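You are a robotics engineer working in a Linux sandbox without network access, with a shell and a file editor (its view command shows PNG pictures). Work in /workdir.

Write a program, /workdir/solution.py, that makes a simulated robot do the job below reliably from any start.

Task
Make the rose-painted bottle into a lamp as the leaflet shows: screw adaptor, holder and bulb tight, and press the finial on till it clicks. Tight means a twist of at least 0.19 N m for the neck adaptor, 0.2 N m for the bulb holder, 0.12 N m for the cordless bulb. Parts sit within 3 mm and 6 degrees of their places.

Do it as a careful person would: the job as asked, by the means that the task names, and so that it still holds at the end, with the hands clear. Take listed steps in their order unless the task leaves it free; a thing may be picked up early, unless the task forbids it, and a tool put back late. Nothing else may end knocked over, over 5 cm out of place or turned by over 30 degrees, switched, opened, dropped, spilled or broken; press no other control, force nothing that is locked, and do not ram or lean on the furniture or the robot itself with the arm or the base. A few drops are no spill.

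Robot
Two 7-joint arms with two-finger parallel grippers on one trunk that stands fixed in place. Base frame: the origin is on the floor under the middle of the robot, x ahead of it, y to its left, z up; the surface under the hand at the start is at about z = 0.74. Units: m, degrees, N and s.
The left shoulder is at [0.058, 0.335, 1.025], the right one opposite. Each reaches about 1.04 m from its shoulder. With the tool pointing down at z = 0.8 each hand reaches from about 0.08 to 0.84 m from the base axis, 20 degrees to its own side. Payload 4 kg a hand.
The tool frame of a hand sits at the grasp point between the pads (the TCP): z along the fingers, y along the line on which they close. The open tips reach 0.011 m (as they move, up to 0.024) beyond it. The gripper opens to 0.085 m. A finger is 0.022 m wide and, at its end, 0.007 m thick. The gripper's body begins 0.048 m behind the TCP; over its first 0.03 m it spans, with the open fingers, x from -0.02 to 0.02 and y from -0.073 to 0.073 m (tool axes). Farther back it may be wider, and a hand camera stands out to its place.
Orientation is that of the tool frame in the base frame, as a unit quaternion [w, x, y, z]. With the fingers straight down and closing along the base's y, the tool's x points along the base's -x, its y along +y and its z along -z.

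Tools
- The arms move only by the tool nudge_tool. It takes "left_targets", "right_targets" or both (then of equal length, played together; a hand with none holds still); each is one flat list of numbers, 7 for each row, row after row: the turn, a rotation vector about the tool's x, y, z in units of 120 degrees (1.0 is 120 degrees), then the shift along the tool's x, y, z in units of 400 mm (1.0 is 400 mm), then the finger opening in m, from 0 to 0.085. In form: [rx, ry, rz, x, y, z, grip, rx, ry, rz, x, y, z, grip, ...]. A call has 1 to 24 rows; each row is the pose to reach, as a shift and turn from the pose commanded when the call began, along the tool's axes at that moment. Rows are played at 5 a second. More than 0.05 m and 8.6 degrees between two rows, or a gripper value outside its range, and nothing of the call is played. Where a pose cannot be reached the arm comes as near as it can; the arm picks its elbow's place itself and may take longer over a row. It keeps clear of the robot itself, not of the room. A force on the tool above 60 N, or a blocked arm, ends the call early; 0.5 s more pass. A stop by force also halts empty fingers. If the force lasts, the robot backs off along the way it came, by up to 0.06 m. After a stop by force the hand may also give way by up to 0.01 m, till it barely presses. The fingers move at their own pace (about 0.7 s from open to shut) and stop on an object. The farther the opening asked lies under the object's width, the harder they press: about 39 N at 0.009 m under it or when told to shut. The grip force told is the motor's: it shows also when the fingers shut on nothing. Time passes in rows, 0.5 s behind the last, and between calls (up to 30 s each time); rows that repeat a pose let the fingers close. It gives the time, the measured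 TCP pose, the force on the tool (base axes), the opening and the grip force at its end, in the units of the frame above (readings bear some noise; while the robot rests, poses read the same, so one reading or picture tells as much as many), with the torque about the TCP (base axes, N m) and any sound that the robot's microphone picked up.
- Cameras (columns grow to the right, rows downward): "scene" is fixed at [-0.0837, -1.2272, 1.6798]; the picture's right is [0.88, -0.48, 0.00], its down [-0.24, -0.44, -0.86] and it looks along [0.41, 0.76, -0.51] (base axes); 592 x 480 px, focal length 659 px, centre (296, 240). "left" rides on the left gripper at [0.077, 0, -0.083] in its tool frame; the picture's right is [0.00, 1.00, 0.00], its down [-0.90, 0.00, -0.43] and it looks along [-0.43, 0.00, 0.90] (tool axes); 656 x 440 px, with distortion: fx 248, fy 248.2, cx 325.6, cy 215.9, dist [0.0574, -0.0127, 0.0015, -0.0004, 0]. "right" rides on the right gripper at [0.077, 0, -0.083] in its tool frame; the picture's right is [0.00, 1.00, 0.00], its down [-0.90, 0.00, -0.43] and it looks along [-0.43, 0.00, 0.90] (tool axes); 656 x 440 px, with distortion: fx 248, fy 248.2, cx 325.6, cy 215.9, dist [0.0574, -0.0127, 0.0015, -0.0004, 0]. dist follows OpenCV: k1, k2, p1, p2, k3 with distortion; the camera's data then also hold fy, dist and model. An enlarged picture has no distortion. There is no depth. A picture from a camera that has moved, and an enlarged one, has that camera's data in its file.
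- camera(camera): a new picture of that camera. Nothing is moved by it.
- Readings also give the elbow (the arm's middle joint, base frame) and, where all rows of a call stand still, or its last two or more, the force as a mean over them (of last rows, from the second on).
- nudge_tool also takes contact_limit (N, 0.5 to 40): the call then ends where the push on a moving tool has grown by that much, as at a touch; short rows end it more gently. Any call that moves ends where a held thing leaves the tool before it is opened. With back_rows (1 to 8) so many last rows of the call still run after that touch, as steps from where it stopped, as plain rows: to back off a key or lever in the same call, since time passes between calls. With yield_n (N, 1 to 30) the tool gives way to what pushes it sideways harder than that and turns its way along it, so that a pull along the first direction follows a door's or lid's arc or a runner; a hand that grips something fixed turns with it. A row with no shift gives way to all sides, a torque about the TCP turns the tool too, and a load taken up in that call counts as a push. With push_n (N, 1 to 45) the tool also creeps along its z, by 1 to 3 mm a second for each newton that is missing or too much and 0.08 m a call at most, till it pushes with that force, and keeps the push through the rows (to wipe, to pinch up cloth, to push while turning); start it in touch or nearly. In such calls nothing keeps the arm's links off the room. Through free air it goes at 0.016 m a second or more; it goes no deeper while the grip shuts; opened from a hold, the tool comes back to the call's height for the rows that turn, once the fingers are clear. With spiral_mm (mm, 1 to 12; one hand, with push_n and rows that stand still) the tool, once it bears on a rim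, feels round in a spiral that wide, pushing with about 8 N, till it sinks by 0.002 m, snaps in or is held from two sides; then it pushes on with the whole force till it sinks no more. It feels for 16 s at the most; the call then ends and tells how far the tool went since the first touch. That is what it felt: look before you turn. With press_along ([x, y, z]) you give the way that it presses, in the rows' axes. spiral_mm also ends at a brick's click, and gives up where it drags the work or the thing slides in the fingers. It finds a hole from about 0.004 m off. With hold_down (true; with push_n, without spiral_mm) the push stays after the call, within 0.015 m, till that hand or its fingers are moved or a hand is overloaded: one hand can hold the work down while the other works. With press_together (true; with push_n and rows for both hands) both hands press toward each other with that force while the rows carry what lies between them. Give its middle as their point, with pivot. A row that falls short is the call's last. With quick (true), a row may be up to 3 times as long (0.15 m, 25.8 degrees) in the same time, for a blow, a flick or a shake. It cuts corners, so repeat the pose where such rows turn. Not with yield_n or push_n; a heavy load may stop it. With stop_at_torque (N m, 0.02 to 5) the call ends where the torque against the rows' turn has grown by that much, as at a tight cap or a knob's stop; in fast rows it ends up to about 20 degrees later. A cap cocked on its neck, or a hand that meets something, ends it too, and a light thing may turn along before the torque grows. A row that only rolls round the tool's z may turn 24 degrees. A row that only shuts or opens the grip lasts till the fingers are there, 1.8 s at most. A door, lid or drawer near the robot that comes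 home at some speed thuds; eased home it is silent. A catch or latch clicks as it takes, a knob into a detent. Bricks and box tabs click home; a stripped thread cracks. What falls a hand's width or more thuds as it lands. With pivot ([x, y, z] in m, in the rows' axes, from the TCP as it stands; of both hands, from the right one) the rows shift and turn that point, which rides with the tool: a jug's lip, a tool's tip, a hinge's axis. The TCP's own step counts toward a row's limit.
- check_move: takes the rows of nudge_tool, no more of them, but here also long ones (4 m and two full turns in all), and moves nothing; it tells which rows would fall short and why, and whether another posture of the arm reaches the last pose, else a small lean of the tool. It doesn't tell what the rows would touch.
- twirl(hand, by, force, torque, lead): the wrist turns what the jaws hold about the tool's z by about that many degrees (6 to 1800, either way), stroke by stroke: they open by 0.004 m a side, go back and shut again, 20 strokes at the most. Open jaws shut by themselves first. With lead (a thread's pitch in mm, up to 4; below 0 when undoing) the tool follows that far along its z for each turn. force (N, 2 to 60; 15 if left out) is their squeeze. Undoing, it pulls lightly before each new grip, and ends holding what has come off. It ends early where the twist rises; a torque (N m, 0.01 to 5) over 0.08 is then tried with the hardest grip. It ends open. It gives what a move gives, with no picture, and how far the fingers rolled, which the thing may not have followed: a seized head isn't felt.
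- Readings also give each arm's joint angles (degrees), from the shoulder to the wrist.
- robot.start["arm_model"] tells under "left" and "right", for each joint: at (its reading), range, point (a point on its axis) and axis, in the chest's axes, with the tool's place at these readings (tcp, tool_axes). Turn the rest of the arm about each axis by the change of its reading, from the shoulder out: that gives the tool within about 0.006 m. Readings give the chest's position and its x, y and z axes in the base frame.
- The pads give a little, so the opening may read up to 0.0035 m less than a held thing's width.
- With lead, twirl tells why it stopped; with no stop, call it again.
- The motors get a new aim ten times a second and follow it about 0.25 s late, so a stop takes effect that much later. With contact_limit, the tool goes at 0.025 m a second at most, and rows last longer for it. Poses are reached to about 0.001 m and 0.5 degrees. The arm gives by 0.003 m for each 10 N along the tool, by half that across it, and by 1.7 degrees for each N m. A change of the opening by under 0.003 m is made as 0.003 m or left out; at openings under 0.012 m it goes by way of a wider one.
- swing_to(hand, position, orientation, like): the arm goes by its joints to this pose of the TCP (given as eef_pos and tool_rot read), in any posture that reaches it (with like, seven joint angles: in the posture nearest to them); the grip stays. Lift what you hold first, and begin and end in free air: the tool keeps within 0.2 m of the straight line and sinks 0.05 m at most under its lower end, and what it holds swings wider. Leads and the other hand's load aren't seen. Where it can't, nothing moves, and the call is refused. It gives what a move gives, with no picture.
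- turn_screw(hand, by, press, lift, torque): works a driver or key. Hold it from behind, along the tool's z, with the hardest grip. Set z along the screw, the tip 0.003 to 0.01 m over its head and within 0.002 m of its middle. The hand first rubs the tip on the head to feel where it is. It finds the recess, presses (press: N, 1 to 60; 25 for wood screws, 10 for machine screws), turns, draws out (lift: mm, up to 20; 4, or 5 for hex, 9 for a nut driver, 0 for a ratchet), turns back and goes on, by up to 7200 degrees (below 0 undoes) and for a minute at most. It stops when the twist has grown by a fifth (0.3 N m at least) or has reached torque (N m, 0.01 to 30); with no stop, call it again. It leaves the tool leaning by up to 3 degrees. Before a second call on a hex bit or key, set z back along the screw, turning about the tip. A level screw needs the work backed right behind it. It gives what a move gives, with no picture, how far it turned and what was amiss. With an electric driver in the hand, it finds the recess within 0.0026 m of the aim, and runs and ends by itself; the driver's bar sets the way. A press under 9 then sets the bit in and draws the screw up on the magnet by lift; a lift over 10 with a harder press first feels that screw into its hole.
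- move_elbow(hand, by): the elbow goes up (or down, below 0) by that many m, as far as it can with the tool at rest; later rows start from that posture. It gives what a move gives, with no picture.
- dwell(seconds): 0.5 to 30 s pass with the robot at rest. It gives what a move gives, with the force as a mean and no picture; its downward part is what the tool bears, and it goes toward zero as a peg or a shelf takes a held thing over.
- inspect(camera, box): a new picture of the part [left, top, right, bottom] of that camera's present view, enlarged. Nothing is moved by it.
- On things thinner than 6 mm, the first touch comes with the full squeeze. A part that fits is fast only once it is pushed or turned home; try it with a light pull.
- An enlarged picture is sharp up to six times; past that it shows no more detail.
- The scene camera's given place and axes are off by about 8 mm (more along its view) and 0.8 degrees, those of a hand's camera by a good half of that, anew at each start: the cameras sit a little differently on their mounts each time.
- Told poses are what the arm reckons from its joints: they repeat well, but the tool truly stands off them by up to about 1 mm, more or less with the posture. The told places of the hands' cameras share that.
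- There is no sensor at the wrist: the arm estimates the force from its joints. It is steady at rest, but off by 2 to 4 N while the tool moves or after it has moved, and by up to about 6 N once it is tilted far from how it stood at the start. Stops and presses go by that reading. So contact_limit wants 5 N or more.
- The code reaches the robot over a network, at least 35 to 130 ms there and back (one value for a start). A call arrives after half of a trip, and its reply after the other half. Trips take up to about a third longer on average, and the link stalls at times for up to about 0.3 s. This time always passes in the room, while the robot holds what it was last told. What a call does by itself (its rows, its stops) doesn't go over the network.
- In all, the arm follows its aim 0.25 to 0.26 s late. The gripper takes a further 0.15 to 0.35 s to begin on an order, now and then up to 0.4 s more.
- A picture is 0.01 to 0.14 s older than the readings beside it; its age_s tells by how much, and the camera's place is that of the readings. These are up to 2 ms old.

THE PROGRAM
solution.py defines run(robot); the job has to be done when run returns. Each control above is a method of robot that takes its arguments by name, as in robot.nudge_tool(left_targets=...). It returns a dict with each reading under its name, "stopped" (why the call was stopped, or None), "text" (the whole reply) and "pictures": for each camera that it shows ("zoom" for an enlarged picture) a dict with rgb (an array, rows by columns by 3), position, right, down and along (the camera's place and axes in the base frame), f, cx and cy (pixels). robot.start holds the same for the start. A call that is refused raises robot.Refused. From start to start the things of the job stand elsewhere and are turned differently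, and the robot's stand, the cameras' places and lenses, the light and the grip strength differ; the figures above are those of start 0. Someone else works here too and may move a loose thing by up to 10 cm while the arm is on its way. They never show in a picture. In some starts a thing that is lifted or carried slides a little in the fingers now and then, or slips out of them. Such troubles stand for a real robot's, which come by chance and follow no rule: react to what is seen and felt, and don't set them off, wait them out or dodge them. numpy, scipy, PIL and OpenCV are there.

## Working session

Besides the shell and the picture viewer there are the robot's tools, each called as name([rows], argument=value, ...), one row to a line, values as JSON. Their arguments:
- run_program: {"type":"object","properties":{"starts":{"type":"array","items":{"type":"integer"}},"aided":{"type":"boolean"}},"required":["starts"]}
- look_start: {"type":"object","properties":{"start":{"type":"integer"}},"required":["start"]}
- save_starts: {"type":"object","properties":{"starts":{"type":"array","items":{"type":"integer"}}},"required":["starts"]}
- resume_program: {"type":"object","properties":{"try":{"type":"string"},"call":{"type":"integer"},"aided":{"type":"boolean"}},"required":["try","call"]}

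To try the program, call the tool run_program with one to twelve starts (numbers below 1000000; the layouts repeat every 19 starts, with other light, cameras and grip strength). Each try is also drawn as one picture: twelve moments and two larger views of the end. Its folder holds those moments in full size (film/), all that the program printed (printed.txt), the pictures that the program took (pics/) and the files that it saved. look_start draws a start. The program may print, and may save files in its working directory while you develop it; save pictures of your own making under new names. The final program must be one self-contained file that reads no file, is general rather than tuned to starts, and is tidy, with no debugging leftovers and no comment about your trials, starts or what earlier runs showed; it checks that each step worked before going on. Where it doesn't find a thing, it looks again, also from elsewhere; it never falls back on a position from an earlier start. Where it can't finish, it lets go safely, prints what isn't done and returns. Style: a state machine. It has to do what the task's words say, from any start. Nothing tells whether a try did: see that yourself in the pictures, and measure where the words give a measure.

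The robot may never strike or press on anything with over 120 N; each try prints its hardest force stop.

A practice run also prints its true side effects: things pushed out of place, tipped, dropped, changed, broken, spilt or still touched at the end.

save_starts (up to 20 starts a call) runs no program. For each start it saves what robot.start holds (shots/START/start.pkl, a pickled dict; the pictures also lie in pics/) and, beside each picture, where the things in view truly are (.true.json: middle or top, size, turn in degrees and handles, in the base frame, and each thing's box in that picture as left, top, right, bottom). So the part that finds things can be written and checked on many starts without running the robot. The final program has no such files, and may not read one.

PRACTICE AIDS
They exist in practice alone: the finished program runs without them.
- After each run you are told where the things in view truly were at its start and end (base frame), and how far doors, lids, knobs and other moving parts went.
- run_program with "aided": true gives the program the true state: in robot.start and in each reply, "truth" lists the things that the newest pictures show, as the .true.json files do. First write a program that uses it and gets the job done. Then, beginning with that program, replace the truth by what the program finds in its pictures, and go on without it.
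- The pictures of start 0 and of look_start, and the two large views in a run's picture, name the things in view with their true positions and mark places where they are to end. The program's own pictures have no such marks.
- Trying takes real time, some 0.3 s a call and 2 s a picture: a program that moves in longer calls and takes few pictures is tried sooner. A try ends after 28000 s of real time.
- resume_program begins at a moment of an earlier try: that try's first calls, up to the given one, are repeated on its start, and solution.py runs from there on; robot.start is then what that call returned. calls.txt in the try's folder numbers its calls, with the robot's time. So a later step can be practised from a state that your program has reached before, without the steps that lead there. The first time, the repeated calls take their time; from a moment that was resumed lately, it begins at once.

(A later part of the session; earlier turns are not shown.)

```bash
cd /workdir && cat src/a_math.py src/b_solids.py src/c_parts.py
```

```text
"""Builds the bottle lamp of the leaflet with two arms.

A state machine runs the leaflet's steps in order. Every part is found by fitting its model to the
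edges in pictures from the hand cameras; every step is checked, and done again where it failed.
Poses are 4 x 4 matrices in the base frame; lengths are in metres, outlines of parts in millimetres.
"""
import collections
import functools
import itertools

import cv2
import numpy as np
from scipy import ndimage
from scipy.sparse.csgraph import dijkstra
from scipy.spatial.distance import cdist
from scipy.spatial.transform import Rotation

MM = 0.001
X, Y, UP = np.eye(3)
DOWN = np.diag([-1.0, 1.0, -1.0])


# ---------------------------------------------------------------- geometry

def norm(v):
    return np.linalg.norm(v, axis=-1)


def unit(v):
    v = np.asarray(v, float)
    return v / np.maximum(norm(v), 1e-12)[..., None]


def rot(axis, degrees):
    return Rotation.from_rotvec(np.radians(degrees) * unit(axis)).as_matrix()


def rotvec(R):
    return Rotation.from_matrix(R).as_rotvec(degrees=True)


def turns(k, a):
    """Rotations about coordinate axis k by the angles a (radians, any shape)."""
    i, j = (k + 1) % 3, (k + 2) % 3
    R = np.zeros(np.shape(a) + (3, 3))
    R[..., k, k] = 1
    R[..., i, i] = R[..., j, j] = np.cos(a)
    R[..., j, i] = np.sin(a)
    R[..., i, j] = -np.sin(a)
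    return R


def angle(a, b):
    return np.degrees(np.arccos(np.clip((unit(a) * unit(b)).sum(-1), -1, 1)))


def align(a, b):
    """The shortest rotation that takes direction a to direction b."""
    axis = np.cross(a, b)
    return rot(axis if norm(axis) > 1e-9 else np.cross(a, [0.6, 0.8, 0.01]), angle(a, b))


def heading(degrees):
    return np.array([np.cos(np.radians(degrees)), np.sin(np.radians(degrees)), 0.0])


def bearing(v):
    return np.degrees(np.arctan2(v[1], v[0]))


def flat(v):
    return np.asarray(v) * [1.0, 1.0, 0.0]


def pose(p=(0, 0, 0), R=np.eye(3)):
    T = np.eye(4)
    T[:3, :3], T[:3, 3] = R, p
    return T


def inv(T):
    return pose(-T[:3, :3].T @ T[:3, 3], T[:3, :3].T)


def apply(T, points):
    """Points moved by a pose, or by each pose of a stack."""
    origin = T[:3, 3] if T.ndim == 2 else T[..., None, :3, 3]
    return np.asarray(points) @ np.swapaxes(T[..., :3, :3], -1, -2) + origin


def shifted(T, by):
    """Poses after a shift in the base frame; stacks of either broadcast."""
    T = T + np.zeros(np.shape(by)[:-1] + (1, 1))
    T[..., :3, 3] += by
    return T


def turned(T, R, about):
    """Pose T after the rotation R about a point."""
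    return pose(about + R @ (T[:3, 3] - about), R @ T[:3, :3])


def along(z):
    return pose((0, 0, z))


def levelled(T):
    """Pose T, spun about its own z till its y is level."""
    y = np.cross(UP, T[:3, 2])
    return T if norm(y) < 0.02 else pose(T[:3, 3], np.c_[np.cross(unit(y), T[:3, 2]), unit(y), T[:3, 2]])


def between(A, B, share):
    w = rotvec(A[:3, :3].T @ B[:3, :3])
    return pose(A[:3, 3] + share * (B[:3, 3] - A[:3, 3]), A[:3, :3] @ rot(w, share * norm(w)))


def ramp(value, low, high):
    return np.clip((value - low) / (high - low), 0, 1)


def grid(reach, step):
    """Shifts (n, 3) within the reach along each axis, a step apart."""
    axes = [np.arange(-np.floor(r / s), np.floor(r / s) + 1) * s for r, s in zip(np.broadcast_to(reach, 3), np.broadcast_to(step, 3))]
    return np.stack(np.meshgrid(*axes), -1).reshape(-1, 3)


def apart(A, B):
    """Distance (m) and angle (degrees) between two poses."""
    return norm(A[:3, 3] - B[:3, 3]), norm(rotvec(A[:3, :3].T @ B[:3, :3]))


# ---------------------------------------------------------------- solids

class Box:
    """A box between two corners (mm)."""

    def __init__(self, low, high):
        self.low, self.high = np.minimum(low, high) * MM, np.maximum(low, high) * MM

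    def distance(self, points):
        d = np.maximum(self.low - points, points - self.high)
        return norm(np.maximum(d, 0)) + np.minimum(d.max(-1), 0)

    def skin(self):
        """Points on the surface."""
        return np.array(list(itertools.product(*(np.linspace(a, b, 2 + int((b - a) / 0.016)) for a, b in zip(self.low, self.high)))))

    def crossing(self, points, eye, inset):
        """From where to where, as shares of the way to the eye, each sight line runs through the bounds."""
        step = eye - points
        step = np.where(np.abs(step) < 1e-9, 1e-9, step)
        a, b = (self.low + inset - points) / step, (self.high - inset - points) / step
        return np.maximum(np.minimum(a, b).max(-1), 0), np.minimum(np.maximum(a, b).min(-1), 1)

    def hides(self, points, eye):
        first, last = self.crossing(points, eye, 0.1 * MM)
        return last > first

    def edges(self, eye):
        """The edges seen from the eye: both ends, the outward direction, and whether they bound the outline."""
        ends, found = (self.low, self.high), []
        for k, si, sj in itertools.product(range(3), (0, 1), (0, 1)):
            i, j = (k + 1) % 3, (k + 2) % 3
            a, out = self.low.copy(), np.zeros(3)
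            a[i], a[j], out[i], out[j] = ends[si][i], ends[sj][j], 2 * si - 1, 2 * sj - 1
            b = a.copy()
            b[k] = self.high[k]
            front = out * (eye - a) > 0
            if front.any():
                found.append((a, b, out, front.sum() == 1))
        return [np.array(column) for column in zip(*found)]


class Lathe(Box):
    """A round (or with four sides, square) solid about z, from a closed outline of radius and height (mm)
    that runs outward at the bottom and inward at the top."""
    CELL, PAD = 0.25, 8.0

    def __init__(self, outline, sides=40):
        outline = np.array(outline, float)
        self.square = sides == 4
        reach, bottom, top = outline[:, 0].max(), outline[:, 1].min(), outline[:, 1].max()
        super().__init__((-reach, -reach, bottom), (reach, reach, top))
        self.floor = bottom - self.PAD
        cells = (outline - (0, self.floor)) / self.CELL
        cells[outline[:, 0] == 0, 0] = -4
        inside = np.zeros((int((top - self.floor + self.PAD) / self.CELL), int((reach + self.PAD) / self.CELL)), np.uint8)
        cv2.fillPoly(inside, [np.round(cells * 16).astype(np.int32)], 1, shift=4)
        outer, inner = (cv2.distanceTransform(m, cv2.DIST_L2, 5) for m in (1 - inside, inside))
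        self.field = (outer - np.maximum(inner - 1, 0)) * self.CELL * MM

        step = unit(np.roll(outline, -1, 0) - outline)
        a = (np.arange(sides) + 0.5) * 2 * np.pi / sides
        r = outline[:, :1] * MM * (np.sqrt(2) if self.square else 1.0)
        self.corners = np.stack(np.broadcast_arrays(r * np.cos(a), r * np.sin(a), outline[:, 1:] * MM), -1)
        a = a + np.pi / sides
        self.normals = np.stack(np.broadcast_arrays(step[:, 1:] * np.cos(a), step[:, 1:] * np.sin(a), -step[:, :1]), -1)
        self.sharp = (angle(step, np.roll(step, 1, 0)) > 48)[:, None]
        self.real = (outline[:, :1] > 0), (outline[:, :1] + np.roll(outline[:, :1], -1, 0) > 0)

    def distance(self, points):
        r = np.abs(points[..., :2]).max(-1) if self.square else np.hypot(points[..., 0], points[..., 1])
        u, v = r / MM / self.CELL, (points[..., 2] / MM - self.floor) / self.CELL
        i, j = np.clip(v, 0, self.field.shape[0] - 1), np.minimum(u, self.field.shape[1] - 1)
        near = self.field[(i + 0.5).astype(int), (j + 0.5).astype(int)]
        beyond = np.hypot(v - i, u - j) * self.CELL * MM
        return np.where(beyond > 0, np.maximum(near + 0.7 * beyond, super().distance(points)), near)

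    def skin(self):
        rings = self.corners[:, ::self.corners.shape[1] // (4 if self.square else 10)]
        if self.square:
            rings = np.concatenate([rings + share * (np.roll(rings, 1, 1) - rings) for share in (0, 0.25, 0.5, 0.75)], 1)
        steps = [np.linspace(a, b, 1 + int(norm(b - a).max() / 0.012), endpoint=False) for a, b in zip(rings, np.roll(rings, -1, 0))]
        return np.unique(np.concatenate(steps).reshape(-1, 3).round(5), axis=0)

    def hides(self, points, eye):
        first, last = self.crossing(points, eye, 0.0)
        hidden = last > first
        share = first[hidden, None] + (last - first)[hidden, None] * np.linspace(0.02, 1, 32) ** 1.5
        start = points[hidden, None]
        hidden[hidden] = self.distance(start + share[..., None] * (eye - start)).min(-1, initial=1) < -0.3 * MM
        return hidden

    def edges(self, eye):
        front = ((eye - self.corners) * self.normals).sum(-1) > 0
        found = []
        for axis, sharp in ((0, self.sharp), (1, self.square)):
            other = np.roll(front, 1, axis)
            keep = ((front != other) | (sharp & front)) & self.real[axis]
            found.append((self.corners[keep], np.roll(self.corners, -1, 1 - axis)[keep],
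                          (self.normals + np.roll(self.normals, 1, axis))[keep], (front != other)[keep]))
        return [np.concatenate(column) for column in zip(*found)]


class Balls:
    """A solid made of balls (x, y, z, radius), for clearance only."""

    def __init__(self, balls):
        self.centres, self.radii = balls[:, :3], balls[:, 3]
        self.low, self.high = (self.centres - self.radii[:, None]).min(0), (self.centres + self.radii[:, None]).max(0)

    def distance(self, points):
        return (cdist(points, self.centres) - self.radii).min(-1)


class Wire:
    """Straight edges (pairs of ends, mm) that are always in view and hide nothing."""

    def __init__(self, segments):
        self.ends = np.array(segments, float) * MM
        self.low, self.high = np.ones(3), -np.ones(3)

    def hides(self, points, eye):
        return np.zeros(len(points), bool)

    def edges(self, eye):
        a, b = self.ends[:, 0], self.ends[:, 1]
        return a, b, np.cross(b - a, eye - a), np.ones(len(a), bool)


def placed(solids, T):
    """A list of solids as (solid, pose) pairs."""
    return [(s, T) for s in solids]


def moved(body, T):
    return [(s, T @ S) for s, S in body]


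def hidden(body, points, eye):
    """Which points the (solid, pose) pairs hide from the eye."""
    out = np.zeros(len(points), bool)
    for solid, T in body:
        back = inv(T)
        out |= solid.hides(apply(back, points), apply(back, eye))
    return out


def clearance(body, points, far=0.1):
    """Distance of points (..., 3) from the nearest of the (solid, pose) pairs, or far if that is less."""
    shape, points = points.shape[:-1], points.reshape(-1, 3)
    out, low, high = np.full(len(points), far), points.min(0, initial=9), points.max(0, initial=-9)
    for solid, T in body:
        middle = apply(T, (solid.low + solid.high) / 2)
        if norm(middle - middle.clip(low, high)) < norm(solid.high - solid.low) / 2 + far:
            local = apply(inv(T), points)
            near = ((local > solid.low - far) & (local < solid.high + far)).all(-1)
            if near.any():
                out[near] = np.minimum(out[near], solid.distance(local[near]))
    return out.reshape(shape)
# ---------------------------------------------------------------- the kit and the hand

def circle(radius, z):
    points = [radius * heading(a) + z * UP for a in range(0, 361, 15)]
    return Wire(list(zip(points, points[1:])))


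class Kind:
    """A kind of part: its solids (z is up in the lamp, 0 its underside), colour and symmetry."""

    def __init__(self, name, colour, solids, sides=0):
        self.name, self.colour, self.sides = name, colour, sides
        self.body = placed(solids, np.eye(4))
        self.solids = [s for s in solids if isinstance(s, Box)]
        self.height = max(s.high[2] for s in self.solids)
        self.radius = max(s.high[0] for s in self.solids)
        self.middle = UP * self.height / 2
        self.skin = np.concatenate([s.skin for s in self.solids])

    def at(self, T):
        return moved(self.body, T)

    def balls(self, T):
        """Small balls (x, y, z, radius) over the surface of the part at a pose."""
        points = self.skin[np.unique((self.skin / 0.014).round(), axis=0, return_index=True)[1]]
        return np.c_[apply(T, points), np.full(len(points), 4.5 * MM)]


BEAD = [(5.5, 0), (8.5, 0), (12.3, 1.5), (14.25, 4), (14.5, 6.5), (14.25, 9), (12.3, 11.5), (8.5, 13), (5.5, 13)]
FOOT = Kind('foot', 'stone', [Lathe([(0, 0), (55, 0), (55, 24), (51, 28), (31.7, 28), (29.7, 26), (29.7, 12), (0, 12)], 64)])
BOTTLE = Kind('bottle', 'pink', [Lathe([
    (0, 0), (26.5, 0), (29, 2.7), (29, 84), (27.7, 92), (23.9, 100), (19, 108), (14.9, 116), (12.9, 124), (12.8, 144),
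    (13.4, 145), (13.4, 150), (9.5, 150), (9.5, 130), (0, 130)])])
ADAPTOR = Kind('neck adaptor', 'brass', [Lathe([
    (0, 14), (14.2, 14), (14.2, 0.7), (14.9, 0), (17.5, 0), (17.5, 17), (4.85, 17), (4.8, 79), (3.8, 80), (0, 80)])])
DISH = Kind('dish', 'brass', [Lathe([(5.5, 0), (9, 0), (21, 1.5), (21, 8.5), (5.5, 8.5)])])
BLACK_BEAD = Kind('black bead', 'black', [Lathe(BEAD)])
WHITE_BEAD = Kind('white bead', 'white', [Lathe(BEAD)])
BASE = Kind('shade base', 'black', [circle(5.55, 3.6), Lathe([
    (0, 0), (41, 0), (41, 17.6), (38, 17.6), (38, 3.5), (34.35, 3.5), (34.35, 16.4), (31.5, 16.4), (31.5, 3.5), (0, 3.5)], 4)], 4)
HOLDER = Kind('bulb holder', 'white', [Lathe([(0, 10), (5.2, 10), (5.2, 0), (15, 0), (15, 34), (7.5, 34), (7.5, 22), (0, 22)])])
BULB = Kind('bulb', 'white', [Lathe([
    (0, 0), (4, 0), (6.6, 2.5), (6.6, 15), (8.3, 15), (10.4, 20.5), (15.6, 28), (17.5, 35.3), (15.7, 42.5), (10.3, 48.6), (0, 50)])])
PANEL = Kind('panel', 'pink', [Box((-32, -1.5, 0), (32, 1.5, 88))], 2)
ROOF = Kind('roof', 'black', [Lathe([(0, 0), (33, 0), (33, 7), (44, 7), (44, 10), (12, 19.2), (0, 19.2)], 4),
                              Lathe([(0, 19), (11, 19), (11, 33), (2.9, 33), (2.9, 40.2), (2.1, 41), (0, 41)])], 4)
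FINIAL = Kind('finial', 'brass', [Lathe([
    (0, 8), (3, 8), (3, 0), (7.9, 0), (7.9, 9), (9.8, 13.2), (10, 18), (7, 23), (2.5, 24.9), (0, 25.2)])])

TABLE, BOARD_TOP = 0.740, 0.749
# The board, seen from its middle with x away from the robot: plate, panel rack, bulb stand and peg.
BOARD = [Box((-150, -357, -9), (150, 357, 0)), Box((-70, -352, 0), (70, -268, 29)),
         Box((-15, -225, 0), (15, -195, 18)), Box((-97, -208, 0), (-87, -198, 9))]
RACK = [pose((x * MM, -0.310, 0.003), rot(UP, 90)) for x in (-54, -18, 18, 54)]

MOUNT = pose((0.0768, 0, -0.0824), Rotation.from_matrix([[0, -0.903, -0.4296], [1, 0, 0], [0, -0.4296, 0.903]]).as_matrix())
WIDE = 0.085


def tip(opening):
    """How far the fingertips reach beyond the TCP."""
    return np.sqrt(0.0575 ** 2 - (0.037 - (WIDE - opening) / 2) ** 2) - 0.033


def hand_edges(opening):
    """The edges of pads and palm that the hand's own camera sees."""
    t, h, found = tip(opening) / MM, opening / 2 / MM, []
    for side in (1, -1):
        found.append(np.array([
            [(-11, h, t - 35), (-11, h, t - 7)], [(-5, h, t), (5, h, t)], [(-10, h, t - 37.2), (9, h, t - 37.2)],
            [(10.9, h + 1.4, t - 35), (10.9, h + 1.4, t - 6)], [(10.9, h + 6.5, t - 35), (10.9, h + 6.5, t - 6)],
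            [(11, h + 2, t - 37.5), (11, h + 6, t - 37.5)], [(10.3, h + 1.5, t - 2.6), (10.3, h + 6, t - 2.6)],
            [(10, 8.9, -48.4), (10, 14.3, -48.4)], [(10, 2, -50), (10, 6.9, -48.65)], [(10, 15.35, -49), (10, 15.35, -52.4)],
        ]) * (1, side, 1))
    return placed([Wire(np.concatenate(found))], np.eye(4))


def hand_solids(opening):
    """Boxes that cover the hand as its own camera sees it."""
    t, h = tip(opening) / MM, opening / 2 / MM
    fingers = [Box((-11.6, side * (h - 0.5), t - 40), (11.6, side * (h + 14.5), t + 0.6)) for side in (1, -1)]
    return placed(fingers + [Box((-21, -80, -75), (21, 80, t - 37))], np.eye(4))


def hand_balls(opening):
    """Balls (x, y, z, radius) that fill hand and wrist; the first PAD_BALLS are the pads."""
    t, h, balls = tip(opening) / MM, opening / 2 / MM, []
    balls += [(x, side * (h + 3.5), t - z, 3.5) for side in (1, -1) for x in (-7.5, 0, 7.5) for z in (3.5, 11, 21, 32)]
    balls += [(x, side * (h + y), t - 0.5, 0.5) for side in (1, -1) for x in (-10.5, 10.5) for y in (0.5, 6.5)]
    for side in (1, -1):
        balls += [(x, side * (h + 9), t - z, 5) for x in (-3.5, 3.5) for z in (11, 21, 31)]
        balls += [(x, side * (h + 9), t - 46, 10) for x in (-11, 11)] + [(0, side * (h + 21), t - 51, 14)]
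        balls += [(x, side * (h / 2 + 12), t / 2 - 64, 13) for x in (-9, 9)]
        balls += [(0, side * (h / 2 + 38), -58, 15), (0, side * 55, -78, 18), (0, side * 8, -58, 9.6), (0, side * 22, -92, 30)]
        balls += [(52, side * 24, -155, 28)]
    balls += [(0, 0, -100, 40), (83, 0, -97, 23), (58, 0, -115, 20), (-42, 0, -92, 20), (-42, 0, -115, 20)]
    balls += [(0, 0, -z, 52) for z in (150, 195, 240, 280)]
    return np.array(balls) * MM


PAD_BALLS = 32
```

```bash
cd /workdir && cat src/d_vision.py src/e_find.py src/f_chain.py
```

```text
# ---------------------------------------------------------------- pictures and model fits

NEAR_PLAY, FAR_PLAY = 0.15 * MM, 0.7 * MM


class View:
    """One picture without distortion, with the camera's pose, the solids that block its sight,
    and the hue that wood has in this camera."""

    def __init__(self, picture, camera, own=(), wood=(0, 0)):
        self.rgb = np.asarray(picture['rgb'])
        self.f, self.centre = picture['f'], np.array([picture['cx'], picture['cy']]) - 0.5
        self.size = np.array(self.rgb.shape[1::-1])
        self.camera, self.own, self.wood = camera, list(own), wood
        smooth = cv2.GaussianBlur(self.rgb.astype(np.float32), (0, 0), 0.8)
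        level = smooth.mean(-1) + 30
        self.features = np.dstack([0.6 * np.log(level), (smooth[..., 0] - smooth[..., 1]) / level,
                                   (smooth[..., 1] - smooth[..., 2]) / level])
        self.slopes = {}

    def hues(self):
        """Per pixel, the logarithms of red over green, of blue over green and of green."""
        red, green, blue = np.moveaxis(np.log(cv2.GaussianBlur(self.rgb.astype(np.float32), (0, 0), 1.0) + 4), -1, 0)
        return np.dstack([red - green, blue - green, green])

    def tones(self):
        """For each colour of the kit, and for the bare table, how well each pixel matches (0 to 1)."""
        u, v, level = np.moveaxis(self.hues - np.float32([*self.wood, 0]), -1, 0)
        wood = np.hypot(u, v) < 0.07
        light = level - (np.median(level[wood]) if wood.mean() > 0.05 else np.log(115))
        green = ramp(-u, 0.36, 0.5)
        pale, rosy = ramp(0.81 * v - 0.59 * u, 0.09, 0.2) * (1 - green), 0.81 * u + 0.59 * v
        grey, yellow = pale * ramp(-rosy, -0.11, -0.05), ramp(-v, 0.1, 0.28)
        tones = dict(stone=grey, black=grey * ramp(-light, -0.25, -0.02), white=grey * ramp(light, -0.3, 0.05),
                     pink=np.maximum(pale * ramp(rosy, 0.03, 0.09), 0.3 * grey), table=(1 - pale) * (1 - yellow),
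                     brass=np.maximum(yellow, 0.6 * ramp(level, np.log(215), np.log(245))))
        return {name: tone.astype(np.float32) for name, tone in tones.items()}

    def open(self):
        """1 where the camera's sight is not blocked by the hand."""
        return 1 - self.cover([apply(T, solid.skin) for solid, T in self.own])

    def cover(self, clouds):
        """1 where the convex hull of one of the point clouds lies in the picture."""
        mask = np.zeros(self.rgb.shape[:2], np.float32)
        for points in clouds:
            points = points[apply(inv(self.camera), points)[:, 2] > 0.012]
            if len(points) > 2:
                cv2.fillConvexPoly(mask, cv2.convexHull(self.project(points).clip(-9000, 9000).astype(np.int32)), 1)
        return mask

    def sees(self, points):
        """Pixels of the points, and 1 for those in the picture and clear of the hand."""
        pixels = self.project(points)
        return pixels, self.within(pixels) * sample(self.open, pixels)

    def project(self, points):
        local = apply(inv(self.camera), points)
        return self.centre + self.f * local[..., :2] / np.maximum(local[..., 2:], 1e-3)

    def ray(self, pixels):
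        pixels = np.asarray(pixels, float)
        return unit(np.concatenate([(pixels - self.centre) / self.f, np.ones_like(pixels[..., :1])], -1) @ self.camera[:3, :3].T)

    def at_height(self, pixels, z):
        ray, eye = self.ray(pixels), self.camera[:3, 3]
        return eye + ray * (z - eye[2]) / np.minimum(ray[..., 2:], -1e-3)

    def within(self, pixels, border=3):
        return ((pixels > border) & (pixels < self.size - 1 - border)).all(-1)


def sample(image, pixels):
    pixels = np.asarray(pixels, np.float32)
    count = pixels.size // 2
    rows = np.resize(pixels, (count // 256 + 1, 256, 2))
    found = cv2.remap(image, rows, None, cv2.INTER_LINEAR, borderMode=cv2.BORDER_REPLICATE)
    return found.reshape((-1,) + image.shape[2:])[:count].reshape(pixels.shape[:-1] + image.shape[2:])


def contour(body, view, others, count):
    """Points along the visible edges of a body, their outward normals in the picture, and which bound the outline."""
    eye, parts = view.camera[:3, 3], []
    for solid, T in body:
        a, b, out, rim = solid.edges(apply(inv(T), eye))
        parts.append((apply(T, a), apply(T, b), out @ T[:3, :3].T, rim))
    a, b, out, rim = (np.concatenate(column) for column in zip(*parts))
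    span = view.project(b) - view.project(a)
    length = norm(span) * (view.within(view.project(a), -200) | view.within(view.project(b), -200))
    ends = np.cumsum(length)
    stations = np.arange(0.5, min(count, ends[-1] / 2)) * max(ends[-1] / count, 2)
    k = np.minimum(np.searchsorted(ends, stations), len(ends) - 1)
    points = b[k] + (a - b)[k] * ((ends[k] - stations) / np.maximum(length[k], 1e-9))[:, None]
    normals = unit(span[k][:, ::-1] * (1, -1))
    pixels = view.project(points)
    normals *= np.copysign(1, ((view.project(points + 1e-4 * out[k]) - pixels) * normals).sum(-1))[:, None]
    keep = view.within(pixels)
    keep[keep] = ~hidden(body + view.own + list(others), points[keep], eye)
    return points[keep], normals[keep], rim[k][keep]


def find_edges(view, pixels, normals, reach, tone=None):
    """For each point the offset (pixels) along its normal to the likeliest edge, and that edge's strength (0 to 1).
    With a tone map, an edge counts more where the part's own colour ends at it."""
    step = np.maximum(reach / 5, 0.7)[:, None]
    offsets = np.arange(-13, 14) * step
    side = (normals[:, ::-1] * (1, -1))[:, None, None] * np.array([-1.5, 0, 1.5])[:, None]
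    spots = (pixels[:, None] + offsets[..., None] * normals[:, None])[:, :, None] + side
    line = sample(view.features, spots).mean(2)
    slope = norm(line[:, 2:] - line[:, :-2]) / np.minimum(2 * step, 3)
    left, middle, right = slope[:, :-2], slope[:, 1:-1], slope[:, 2:]
    strength = middle ** 2 / (middle ** 2 + 0.022 ** 2) * ((middle >= left) & (middle >= right))
    liking = strength * (1 + 0.15 * np.log(middle / 0.022 + 1))
    if tone is not None:
        own = sample(tone[0], spots[:, :, 1])
        liking = liking * np.where(tone[1][:, None], 0.3 + np.clip(own[:, :-4] - own[:, 4:], -0.2, 0.7), 1)
    offsets = offsets[:, 2:-2] + step * np.clip(0.5 * (left - right) / np.minimum(left + right - 2 * middle, -1e-9), -1, 1)
    best = (liking * np.exp(-0.5 * (offsets / reach[:, None]) ** 2)).argmax(1)
    rows = np.arange(len(best))
    return offsets[rows, best], strength[rows, best]


def edge_support(view, pixels, normals, blur):
    """How strongly the picture has an edge across each normal near each pixel (0 to 1), to within blur pixels."""
    level = max(0, int(np.log2(max(blur, 1))))
    if level not in view.slopes:
        small = cv2.resize(view.features, None, fx=0.5 ** level, fy=0.5 ** level, interpolation=cv2.INTER_AREA)
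        gx, gy = (cv2.Sobel(small, cv2.CV_32F, *d) / 8 for d in ((1, 0), (0, 1)))
        tensor = np.dstack([(gx * gx).sum(-1), (gx * gy).sum(-1), (gy * gy).sum(-1)])
        view.slopes[level] = tensor / (tensor[..., :1] + tensor[..., 2:] + 0.03 ** 2)
    xx, xy, yy = np.moveaxis(sample(view.slopes[level], (pixels + 0.5) * 0.5 ** level - 0.5), -1, 0)
    u, v = normals[..., 0], normals[..., 1]
    return np.maximum((xx - yy) * (u * u - v * v) + 4 * xy * u * v, 0) * view.within(pixels)


def scan(body, start, view, shifts, blur, others=(), count=70):
    """The support of a body's edges in a view for each shift of its pose; blur is the shifts' spacing (m)."""
    points, normals, _ = contour(moved(body, start), view, others, count)
    if len(points) < 8:
        return np.zeros(len(shifts))
    scale = view.f / apply(inv(view.camera), points)[:, 2].mean()
    return edge_support(view, view.project(points + shifts[:, None]), normals, blur * scale).mean(-1)


class Fit:
    """A fitted pose, the share of the expected outline that was found on edges, and the spread (m) left in the position."""

    def __init__(self, T, score=0.0, points=0, spread=1.0):
        self.pose, self.score, self.points, self.spread = T, score, points, spread


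def fit(body, start, views, slack, tilt, reach=3 * MM, others=(), colour=None, about=(0, 0, 0), count=200, passes=7):
    """Fits the pose of a body to the edges in the views. The pose may leave the start by about slack (m, along
    the base axes) and tilt (degrees, about them); reach is how far off the edges may be at first.
    Among several views each camera may be off by a little, more so if they were taken in unlike postures."""
    T, n = start, len(views)
    alike = max(apart(views[0].camera, view.camera)[1] for view in views) < 20
    play = np.full(3 * n, 1e-6 if n == 1 else NEAR_PLAY if alike else FAR_PLAY)
    prior = np.diag(1 / np.concatenate([np.broadcast_to(slack, 3), np.radians(np.broadcast_to(tilt, 3)), play]) ** 2)
    offsets = np.zeros((n, 3))
    for turn in range(passes):
        centre, rows = apply(T, about), []
        for k, view in enumerate(views):
            points, normals, rim = contour(moved(body, shifted(T, offsets[k])), view, others, count)
            if len(points) < 6:
                continue
            local = apply(inv(view.camera), points)
            scale = view.f / local[:, 2]
            fine = np.maximum(1.2, 0.25 * MM * scale)
            width = fine * np.maximum(reach * scale / fine, 1) ** max(1 - turn / (passes - 2), 0)
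            gap, strength = find_edges(view, view.project(points), normals, width, colour and (view.tones[colour], rim))
            lever = np.c_[normals, -(normals * local[:, :2]).sum(1) / local[:, 2]] @ view.camera[:3, :3].T * scale[:, None]
            rows.append(np.c_[lever, np.cross(points - centre, lever), np.kron(np.eye(n)[k], lever),
                              gap, strength * np.where(rim, 1, 0.6), width, fine, rim])
        if not rows:
            return Fit(T)
        rows = np.concatenate(rows)
        J, (gap, strength, width, fine, rim) = rows[:, :-5], rows[:, -5:].T
        drift = np.r_[centre - apply(start, about), np.radians(rotvec(T[:3, :3] @ start[:3, :3].T)), offsets.ravel()]
        step = np.zeros(len(prior))
        for narrow in (1.0, 0.6, 0.4):
            weight = strength / (1 + ((gap - J @ step) / (narrow * width)) ** 2) ** 2 / (2 * width * fine)
            H = J.T @ (J * weight[:, None]) + prior
            step = np.linalg.solve(H, J.T @ (weight * gap) - prior @ drift)
        T = shifted(turned(T, rot(step[3:6], np.degrees(norm(step[3:6]))), centre), step[:3])
        offsets = offsets + step[6:].reshape(n, 3)
    score = (rim * strength * np.exp(-0.5 * ((gap - J @ step) / fine) ** 2)).sum() / max(rim.sum(), 1)
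    return Fit(T, float(score), int(rim.sum()), float(np.sqrt(np.linalg.eigvalsh(np.linalg.inv(H)[:3, :3]).max())))


# ---------------------------------------------------------------- finding things

def calibrate(picture, opening):
    """From a picture of the open fingers: the camera's true pose in the tool frame, the hue of grey, and the fit's score."""
    view, edges = View(picture, MOUNT), hand_edges(opening)
    shifts = grid((0.016, 0.016, 0.021), (0.001, 0.001, 0.003)) @ MOUNT[:3, :3].T
    start = pose(shifts[scan(edges, np.eye(4), view, shifts, MM).argmax()])
    found = fit(edges, start, [view], 0.02, 1.0, reach=MM, count=400, passes=10)
    faces = grid((0.007, 0, 0.012), 0.002) + (0, 0, tip(opening) - 0.018)
    faces = np.concatenate([faces + side * opening / 2 * Y for side in (1, -1)])
    grey = np.median(sample(view.hues, view.project(apply(found.pose, faces))), 0)[:2]
    return inv(found.pose) @ MOUNT, grey, found.score


def wood_hue(views, grey):
    """The hue of the wooden table and board, which serves as white balance."""
    hues = np.concatenate([view.hues[::4, ::4, :2].reshape(-1, 2) for view in views])
    wood = grey + (0.16, -0.21)
    for reach in (0.2, 0.12, 0.06):
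        near = hues[norm(hues - wood) < reach]
        wood = np.median(near, 0) if len(near) > 100 else wood
    return wood


CELL = 2 * MM


def table_map(views, colour, low, high, z, others=()):
    """How well the colour shows at height z in all views, on a grid (x, y) between two corners."""
    points = np.stack(np.meshgrid(np.arange(low[0], high[0], CELL), np.arange(low[1], high[1], CELL), z, indexing='ij'), -1)[:, :, 0]
    total = weight = 0
    for view in views:
        pixels, seen = view.sees(points)
        seen = seen * (1 - sample(view.cover([apply(T, solid.skin) for solid, T in others]), pixels))
        total, weight = total + seen * sample(view.tones[colour], pixels), weight + seen
    return ((total / np.maximum(weight, 0.5)) ** 2).astype(np.float32)


@functools.cache
def footprint(kind, tilt, yaw):
    """A filter that answers with 1 to the shape of a part seen from above, and with 0 to an even colour."""
    R = rot(UP, yaw) @ rot(Y, tilt)
    reach = norm((kind.skin - kind.middle) @ R.T * (1, 1, 0)).max() + 6 * CELL
    half = int(reach / CELL)
    steps = np.arange(-half, half + 1) * CELL
    points = np.stack(np.meshgrid(steps, steps, np.arange(-7, 8) * min(kind.radius, 0.03) / 7, indexing='ij'), -1)
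    inside = (clearance(kind.body, points @ R + kind.middle).min(-1) < MM).astype(np.uint8)
    band = cv2.dilate(inside, np.ones((11, 11), np.uint8)) - cv2.dilate(inside, np.ones((5, 5), np.uint8))
    return (inside / inside.sum() - band / band.sum()).astype(np.float32)


def resting(kind, R, place, ground):
    """The pose of a part turned by R, with its middle over a place and its lowest point on the ground."""
    z = ground - ((kind.skin - kind.middle) @ R.T)[:, 2].min()
    return pose(np.array([place[0], place[1], z]) - R @ kind.middle, R)


def colour_match(kind, T, views, others=()):
    """How far the part's colour, and no bare table, shows within its outline, and less of it outside;
    and how much bare table lies round it."""
    inner, outer, table = [], [], []
    for view in views:
        points, normals, rim = contour(kind.at(T), view, others, 100)
        if len(points) > 5:
            pixels, scale = view.project(points), view.f / norm(points - view.camera[:3, 3])[:, None]
            step = normals * np.maximum(2.5, 1.3 * MM * scale)
            beside = (pixels + step)[sample(view.cover([apply(T, kind.skin)]), pixels + step) < 0.5]
            outer += list(sample(view.tones[kind.colour], beside))
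            table += list(sample(view.tones['table'], beside))
            inner += list((sample(view.tones[kind.colour], pixels - step) - 0.5 * sample(view.tones['table'], pixels - step))[rim])
    return float(np.mean(inner or [0]) - 0.5 * np.mean(outer or [0])), float(np.mean(table or [0]))


def best_views(views, point, count, others=()):
    """The views that show a point largest, with its surroundings clear of the hand and of other things."""
    points, worth = point + grid((0.012, 0.012, 0), 0.012) + 0.004 * UP, []
    for view in views:
        seen = view.sees(points)[1] * ~hidden(others, points, view.camera[:3, 3])
        worth.append(seen.mean() ** 3 * view.f / norm(point - view.camera[:3, 3]))
    return [views[k] for k in np.argsort(worth)[::-1][:count] if worth[k] > 0.2 * max(max(worth), 300)]


def drawn(kind, start, views, shifts, others=()):
    """The starting pose, after that one of the shifts which puts most of the part's edges on edges in the views."""
    return shifted(start, shifts[sum(scan(kind.body, start, view, shifts, 1.5 * MM, others) for view in views).argmax()])


def match(kind, starts, views, slack, tilt, reach, others=(), keep=2):
    """The best fit of a part from several starting poses; its score includes the match of colour."""
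    def attempt(start, **effort):
        found = fit(kind.body, start, views, slack, tilt, colour=kind.colour, others=others, about=kind.middle, **effort)
        found.score *= ramp(colour_match(kind, found.pose, views, others)[0], -0.2, 0.65) * ramp(found.points, 5, 25)
        return found
    if len(starts) > keep:
        rough = sorted((attempt(start, reach=reach, count=70, passes=5) for start in starts), key=lambda f: -f.score)
        starts, reach = [f.pose for f in rough[:keep]], reach / 2
    return max((attempt(start, reach=reach, passes=8) for start in starts), key=lambda f: f.score)


def search(kind, views, world, low, high, tilts, count=8):
    """Fits of a part that rests between two corners with one of the tilts, best first."""
    spots, known = [], [(solid, T) for solid, T in world.body() if isinstance(solid, Box) and solid is not BOARD[0]]
    bare = cv2.GaussianBlur(table_map(views, 'table', low, high, TABLE + 0.005, known), (0, 0), (kind.radius + 0.01) / CELL)
    for tilt in tilts:
        z = apply(resting(kind, rot(Y, tilt), low, BOARD_TOP - 0.003), kind.middle)[2]
        shown = table_map(views, kind.colour, low, high, z, known)
        yaws = range(0, 360, 15) if tilt % 180 else range(0, 90, 10) if kind.sides else [0]
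        answers = np.array([cv2.filter2D(shown, -1, footprint(kind, tilt, yaw), borderType=cv2.BORDER_CONSTANT) for yaw in yaws])
        best = (answers.max(0) * ramp(bare, -0.1, 0.5)).astype(np.float32)
        for i, j in peaks(best, 11, 0.08):
            place = np.array([low[0] + i * CELL, low[1] + j * CELL, z])
            if clearance(known, place[None])[0] > 5 * MM:
                spots.append((best[i, j], place, tilt, yaws[answers[:, i, j].argmax()]))
    found = []
    for _, place, tilt, yaw in sorted(spots, key=lambda spot: -spot[0])[:count]:
        others = world.body(near=place)
        near = best_views(views, place, 3, others)
        if near and not any(f.score > 0.75 for f in found):
            starts = [resting(kind, R, place, world.ground(place)) for R in leanings(kind, tilt, yaw)]
            starts = [drawn(kind, start, near, grid((0.014, 0.014, 0), 0.002), others) for start in starts]
            best = match(kind, starts, near, 0.01, 25, 4 * MM, others)
            gap = world.room(apply(best.pose, kind.skin)).min()
            best.score *= ramp(-abs(gap), -0.014, -0.006) * ramp(colour_match(kind, best.pose, near, others)[1], -0.6, 0.5)
            best.score *= clearance(known, apply(best.pose, kind.middle)[None])[0] > 4 * MM
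            found.append(best)
    return sorted(found, key=lambda f: -f.score)


def leanings(kind, tilt, yaw):
    """Turns worth trying for a part whose footprint suggests this tilt and yaw."""
    R = rot(UP, yaw) @ rot(Y, tilt)
    if kind.height < 0.015 and tilt % 180 == 0:
        return [R] + [rot(heading(a), 32) @ R for a in range(0, 360, 60)]
    if tilt % 180 == 0 or kind.sides:
        return [rot(UP, a) @ R for a in ((-7, 0, 7) if kind.sides else (0,))]
    turns_round = range(0, 360, 45) if kind.height < 0.03 else (0, 180)
    return [rot(UP, yaw + a) @ rot(Y, tilt + b) for a in turns_round for b in ((-32, 0) if kind.height < 0.03 else (0, 20))]


def peaks(image, spacing, least):
    """Indices of the local maxima of a map, highest first."""
    found = np.argwhere((image == cv2.dilate(image, np.ones((spacing, spacing), np.uint8))) & (image > least))
    return found[np.argsort(-image[tuple(found.T)])]


def find_board(views, low, high):
    """The board's pose, from the rack with its four panels."""
    body, middle = [(PANEL.solids[0], T) for T in RACK], np.mean([apply(T, PANEL.middle) for T in RACK], 0)
    pink = cv2.GaussianBlur(table_map(views, 'pink', low, high, BOARD_TOP + 0.06), (0, 0), 0.02 / CELL)
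    shifts, found = grid((0.06, 0.04, 0), 0.003), []
    for cell in peaks(pink, 21, 0.03)[:8]:
        start = pose((*(np.add(low[:2], cell * CELL) - middle[:2]), BOARD_TOP))
        near = best_views(views, apply(start, middle), 4)
        if near:
            start = shifted(start, shifts[sum(scan(body, start, view, shifts, 3 * MM, count=150) for view in near).argmax()])
            found.append(fit(body, start, near, (0.02, 0.02, 0.002), (0.01, 0.01, 3), 4 * MM, placed(BOARD[1:2], start), 'pink', middle))
    best = max(found, key=lambda f: f.score, default=Fit(pose((0.5, 0, BOARD_TOP))))
    whole = fit(body + placed(BOARD, np.eye(4)), best.pose, views, (3 * MM, 3 * MM, 1e-6), (0.01, 0.01, 1), about=middle)
    return Fit(shifted(whole.pose, (BOARD_TOP - whole.pose[2, 3]) * UP), best.score)
# ---------------------------------------------------------------- kinematics

LINK_RADIUS = 0.055


class Chain:
    """Kinematics of one arm. Stretched upright, its joints turn about z, y, z, y, z, y, z."""
    AXES = (2, 1, 2, 1, 2, 1, 2)

    def __init__(self, model, chest):
        R, t, points, signs = np.eye(3), np.zeros(3), [], []
        for at, p, a, k in zip(model['at'], model['point'], model['axis'], self.AXES):
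            points.append(R @ p + t)
            signs.append(np.sign((R @ a)[k]))
            Q = rot(a, -at)
            R, t = R @ Q, R @ (p - Q @ p) + t
        self.points = np.array(points + [R @ model['tcp'] + t]) + chest
        self.signs = np.array(signs)
        self.tool = R @ np.array(model['tool_axes']).T
        self.low, self.high = np.array(model['range']).T
        self.shoulder = np.array([*self.points[0, :2], self.points[1, 2]])
        self.upper, self.fore, self.hand = np.diff(self.points[[1, 3, 5, 7], 2])
        self.column = self.shoulder - np.outer(np.linspace(0, 0.25, 5), UP)

    def forward(self, q):
        """For joint angles (..., 7; degrees): the tool's pose, and points along upper arm and forearm."""
        a = np.radians(q) * self.signs
        R, P = np.eye(3), [np.broadcast_to(self.points[0], a.shape[:-1] + (3,))]
        for i, k in enumerate(self.AXES):
            R = R @ turns(k, a[..., i])
            P.append(P[-1] + R @ (self.points[i + 1] - self.points[i]))
        T = shifted(np.eye(4), P[7])
        T[..., :3, :3] = R @ self.tool
        return T, np.stack([P[i] + share * (P[i + 2] - P[i]) for i in (1, 3) for share in (0.2, 0.4, 0.6, 0.8, 1)], -2)

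    def _solve(self, wrist, R, swivel, flip):
        reach = wrist - self.shoulder
        bend = np.arccos(np.clip((norm(reach) ** 2 - self.upper ** 2 - self.fore ** 2) / (2 * self.upper * self.fore), -1, 1))
        lift = np.arctan2(self.fore * np.sin(bend), self.upper + self.fore * np.cos(bend))[..., None]
        ahead = unit(reach)
        side = unit(np.cross(UP, ahead))
        out = np.cos(swivel)[..., None] * np.cross(ahead, side) + np.sin(swivel)[..., None] * side
        y, z = np.cross(out, ahead), np.cos(lift) * ahead + np.sin(lift) * out
        upper = np.stack([np.cross(y, z), y, z], -1)
        rest = np.swapaxes(upper @ turns(1, bend), -1, -2) @ R @ self.tool.T

        def euler(M, s):
            return [np.arctan2(s * M[..., 1, 2], s * M[..., 0, 2]), s * np.arccos(np.clip(M[..., 2, 2], -1, 1)),
                    np.arctan2(s * M[..., 2, 1], -s * M[..., 2, 0])]
        return np.degrees(np.stack(euler(upper, 1) + [bend] + euler(rest, flip), -1)) * self.signs

    def inverse(self, T, swivel, flip):
        """Joint angles for tool poses, the elbow's swivel (radians from straight up) and the wrist's side (1 or -1), and the
        room to the nearest joint limit (degrees; below 0 there is no solution). All arguments broadcast."""
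        p, R = T[..., :3, 3], T[..., :3, :3]
        shape = np.broadcast_shapes(p.shape[:-1], np.shape(swivel), np.shape(flip))
        wrist = np.broadcast_to(p - self.hand * R[..., 2], shape + (3,))
        for _ in range(3):
            q = self._solve(wrist, R, np.broadcast_to(swivel, shape), flip)
            miss = p - self.forward(q)[0][..., :3, 3]
            wrist = wrist + miss
        return q, np.where(norm(miss) < 0.003, np.minimum(q - self.low, self.high - q).min(-1), -1.0)

    def manner(self, q):
        """The elbow's swivel and the wrist's side in a posture."""
        a = np.radians(q) * self.signs
        upper = turns(2, a[0]) @ turns(1, a[1]) @ turns(2, a[2])
        ahead = unit(self.upper * upper[:, 2] + self.fore * (upper @ turns(1, a[3]))[:, 2])
        side = unit(np.cross(UP, ahead))
        return np.arctan2(upper[:, 2] @ side, upper[:, 2] @ np.cross(ahead, side)), np.copysign(1, a[5])
```

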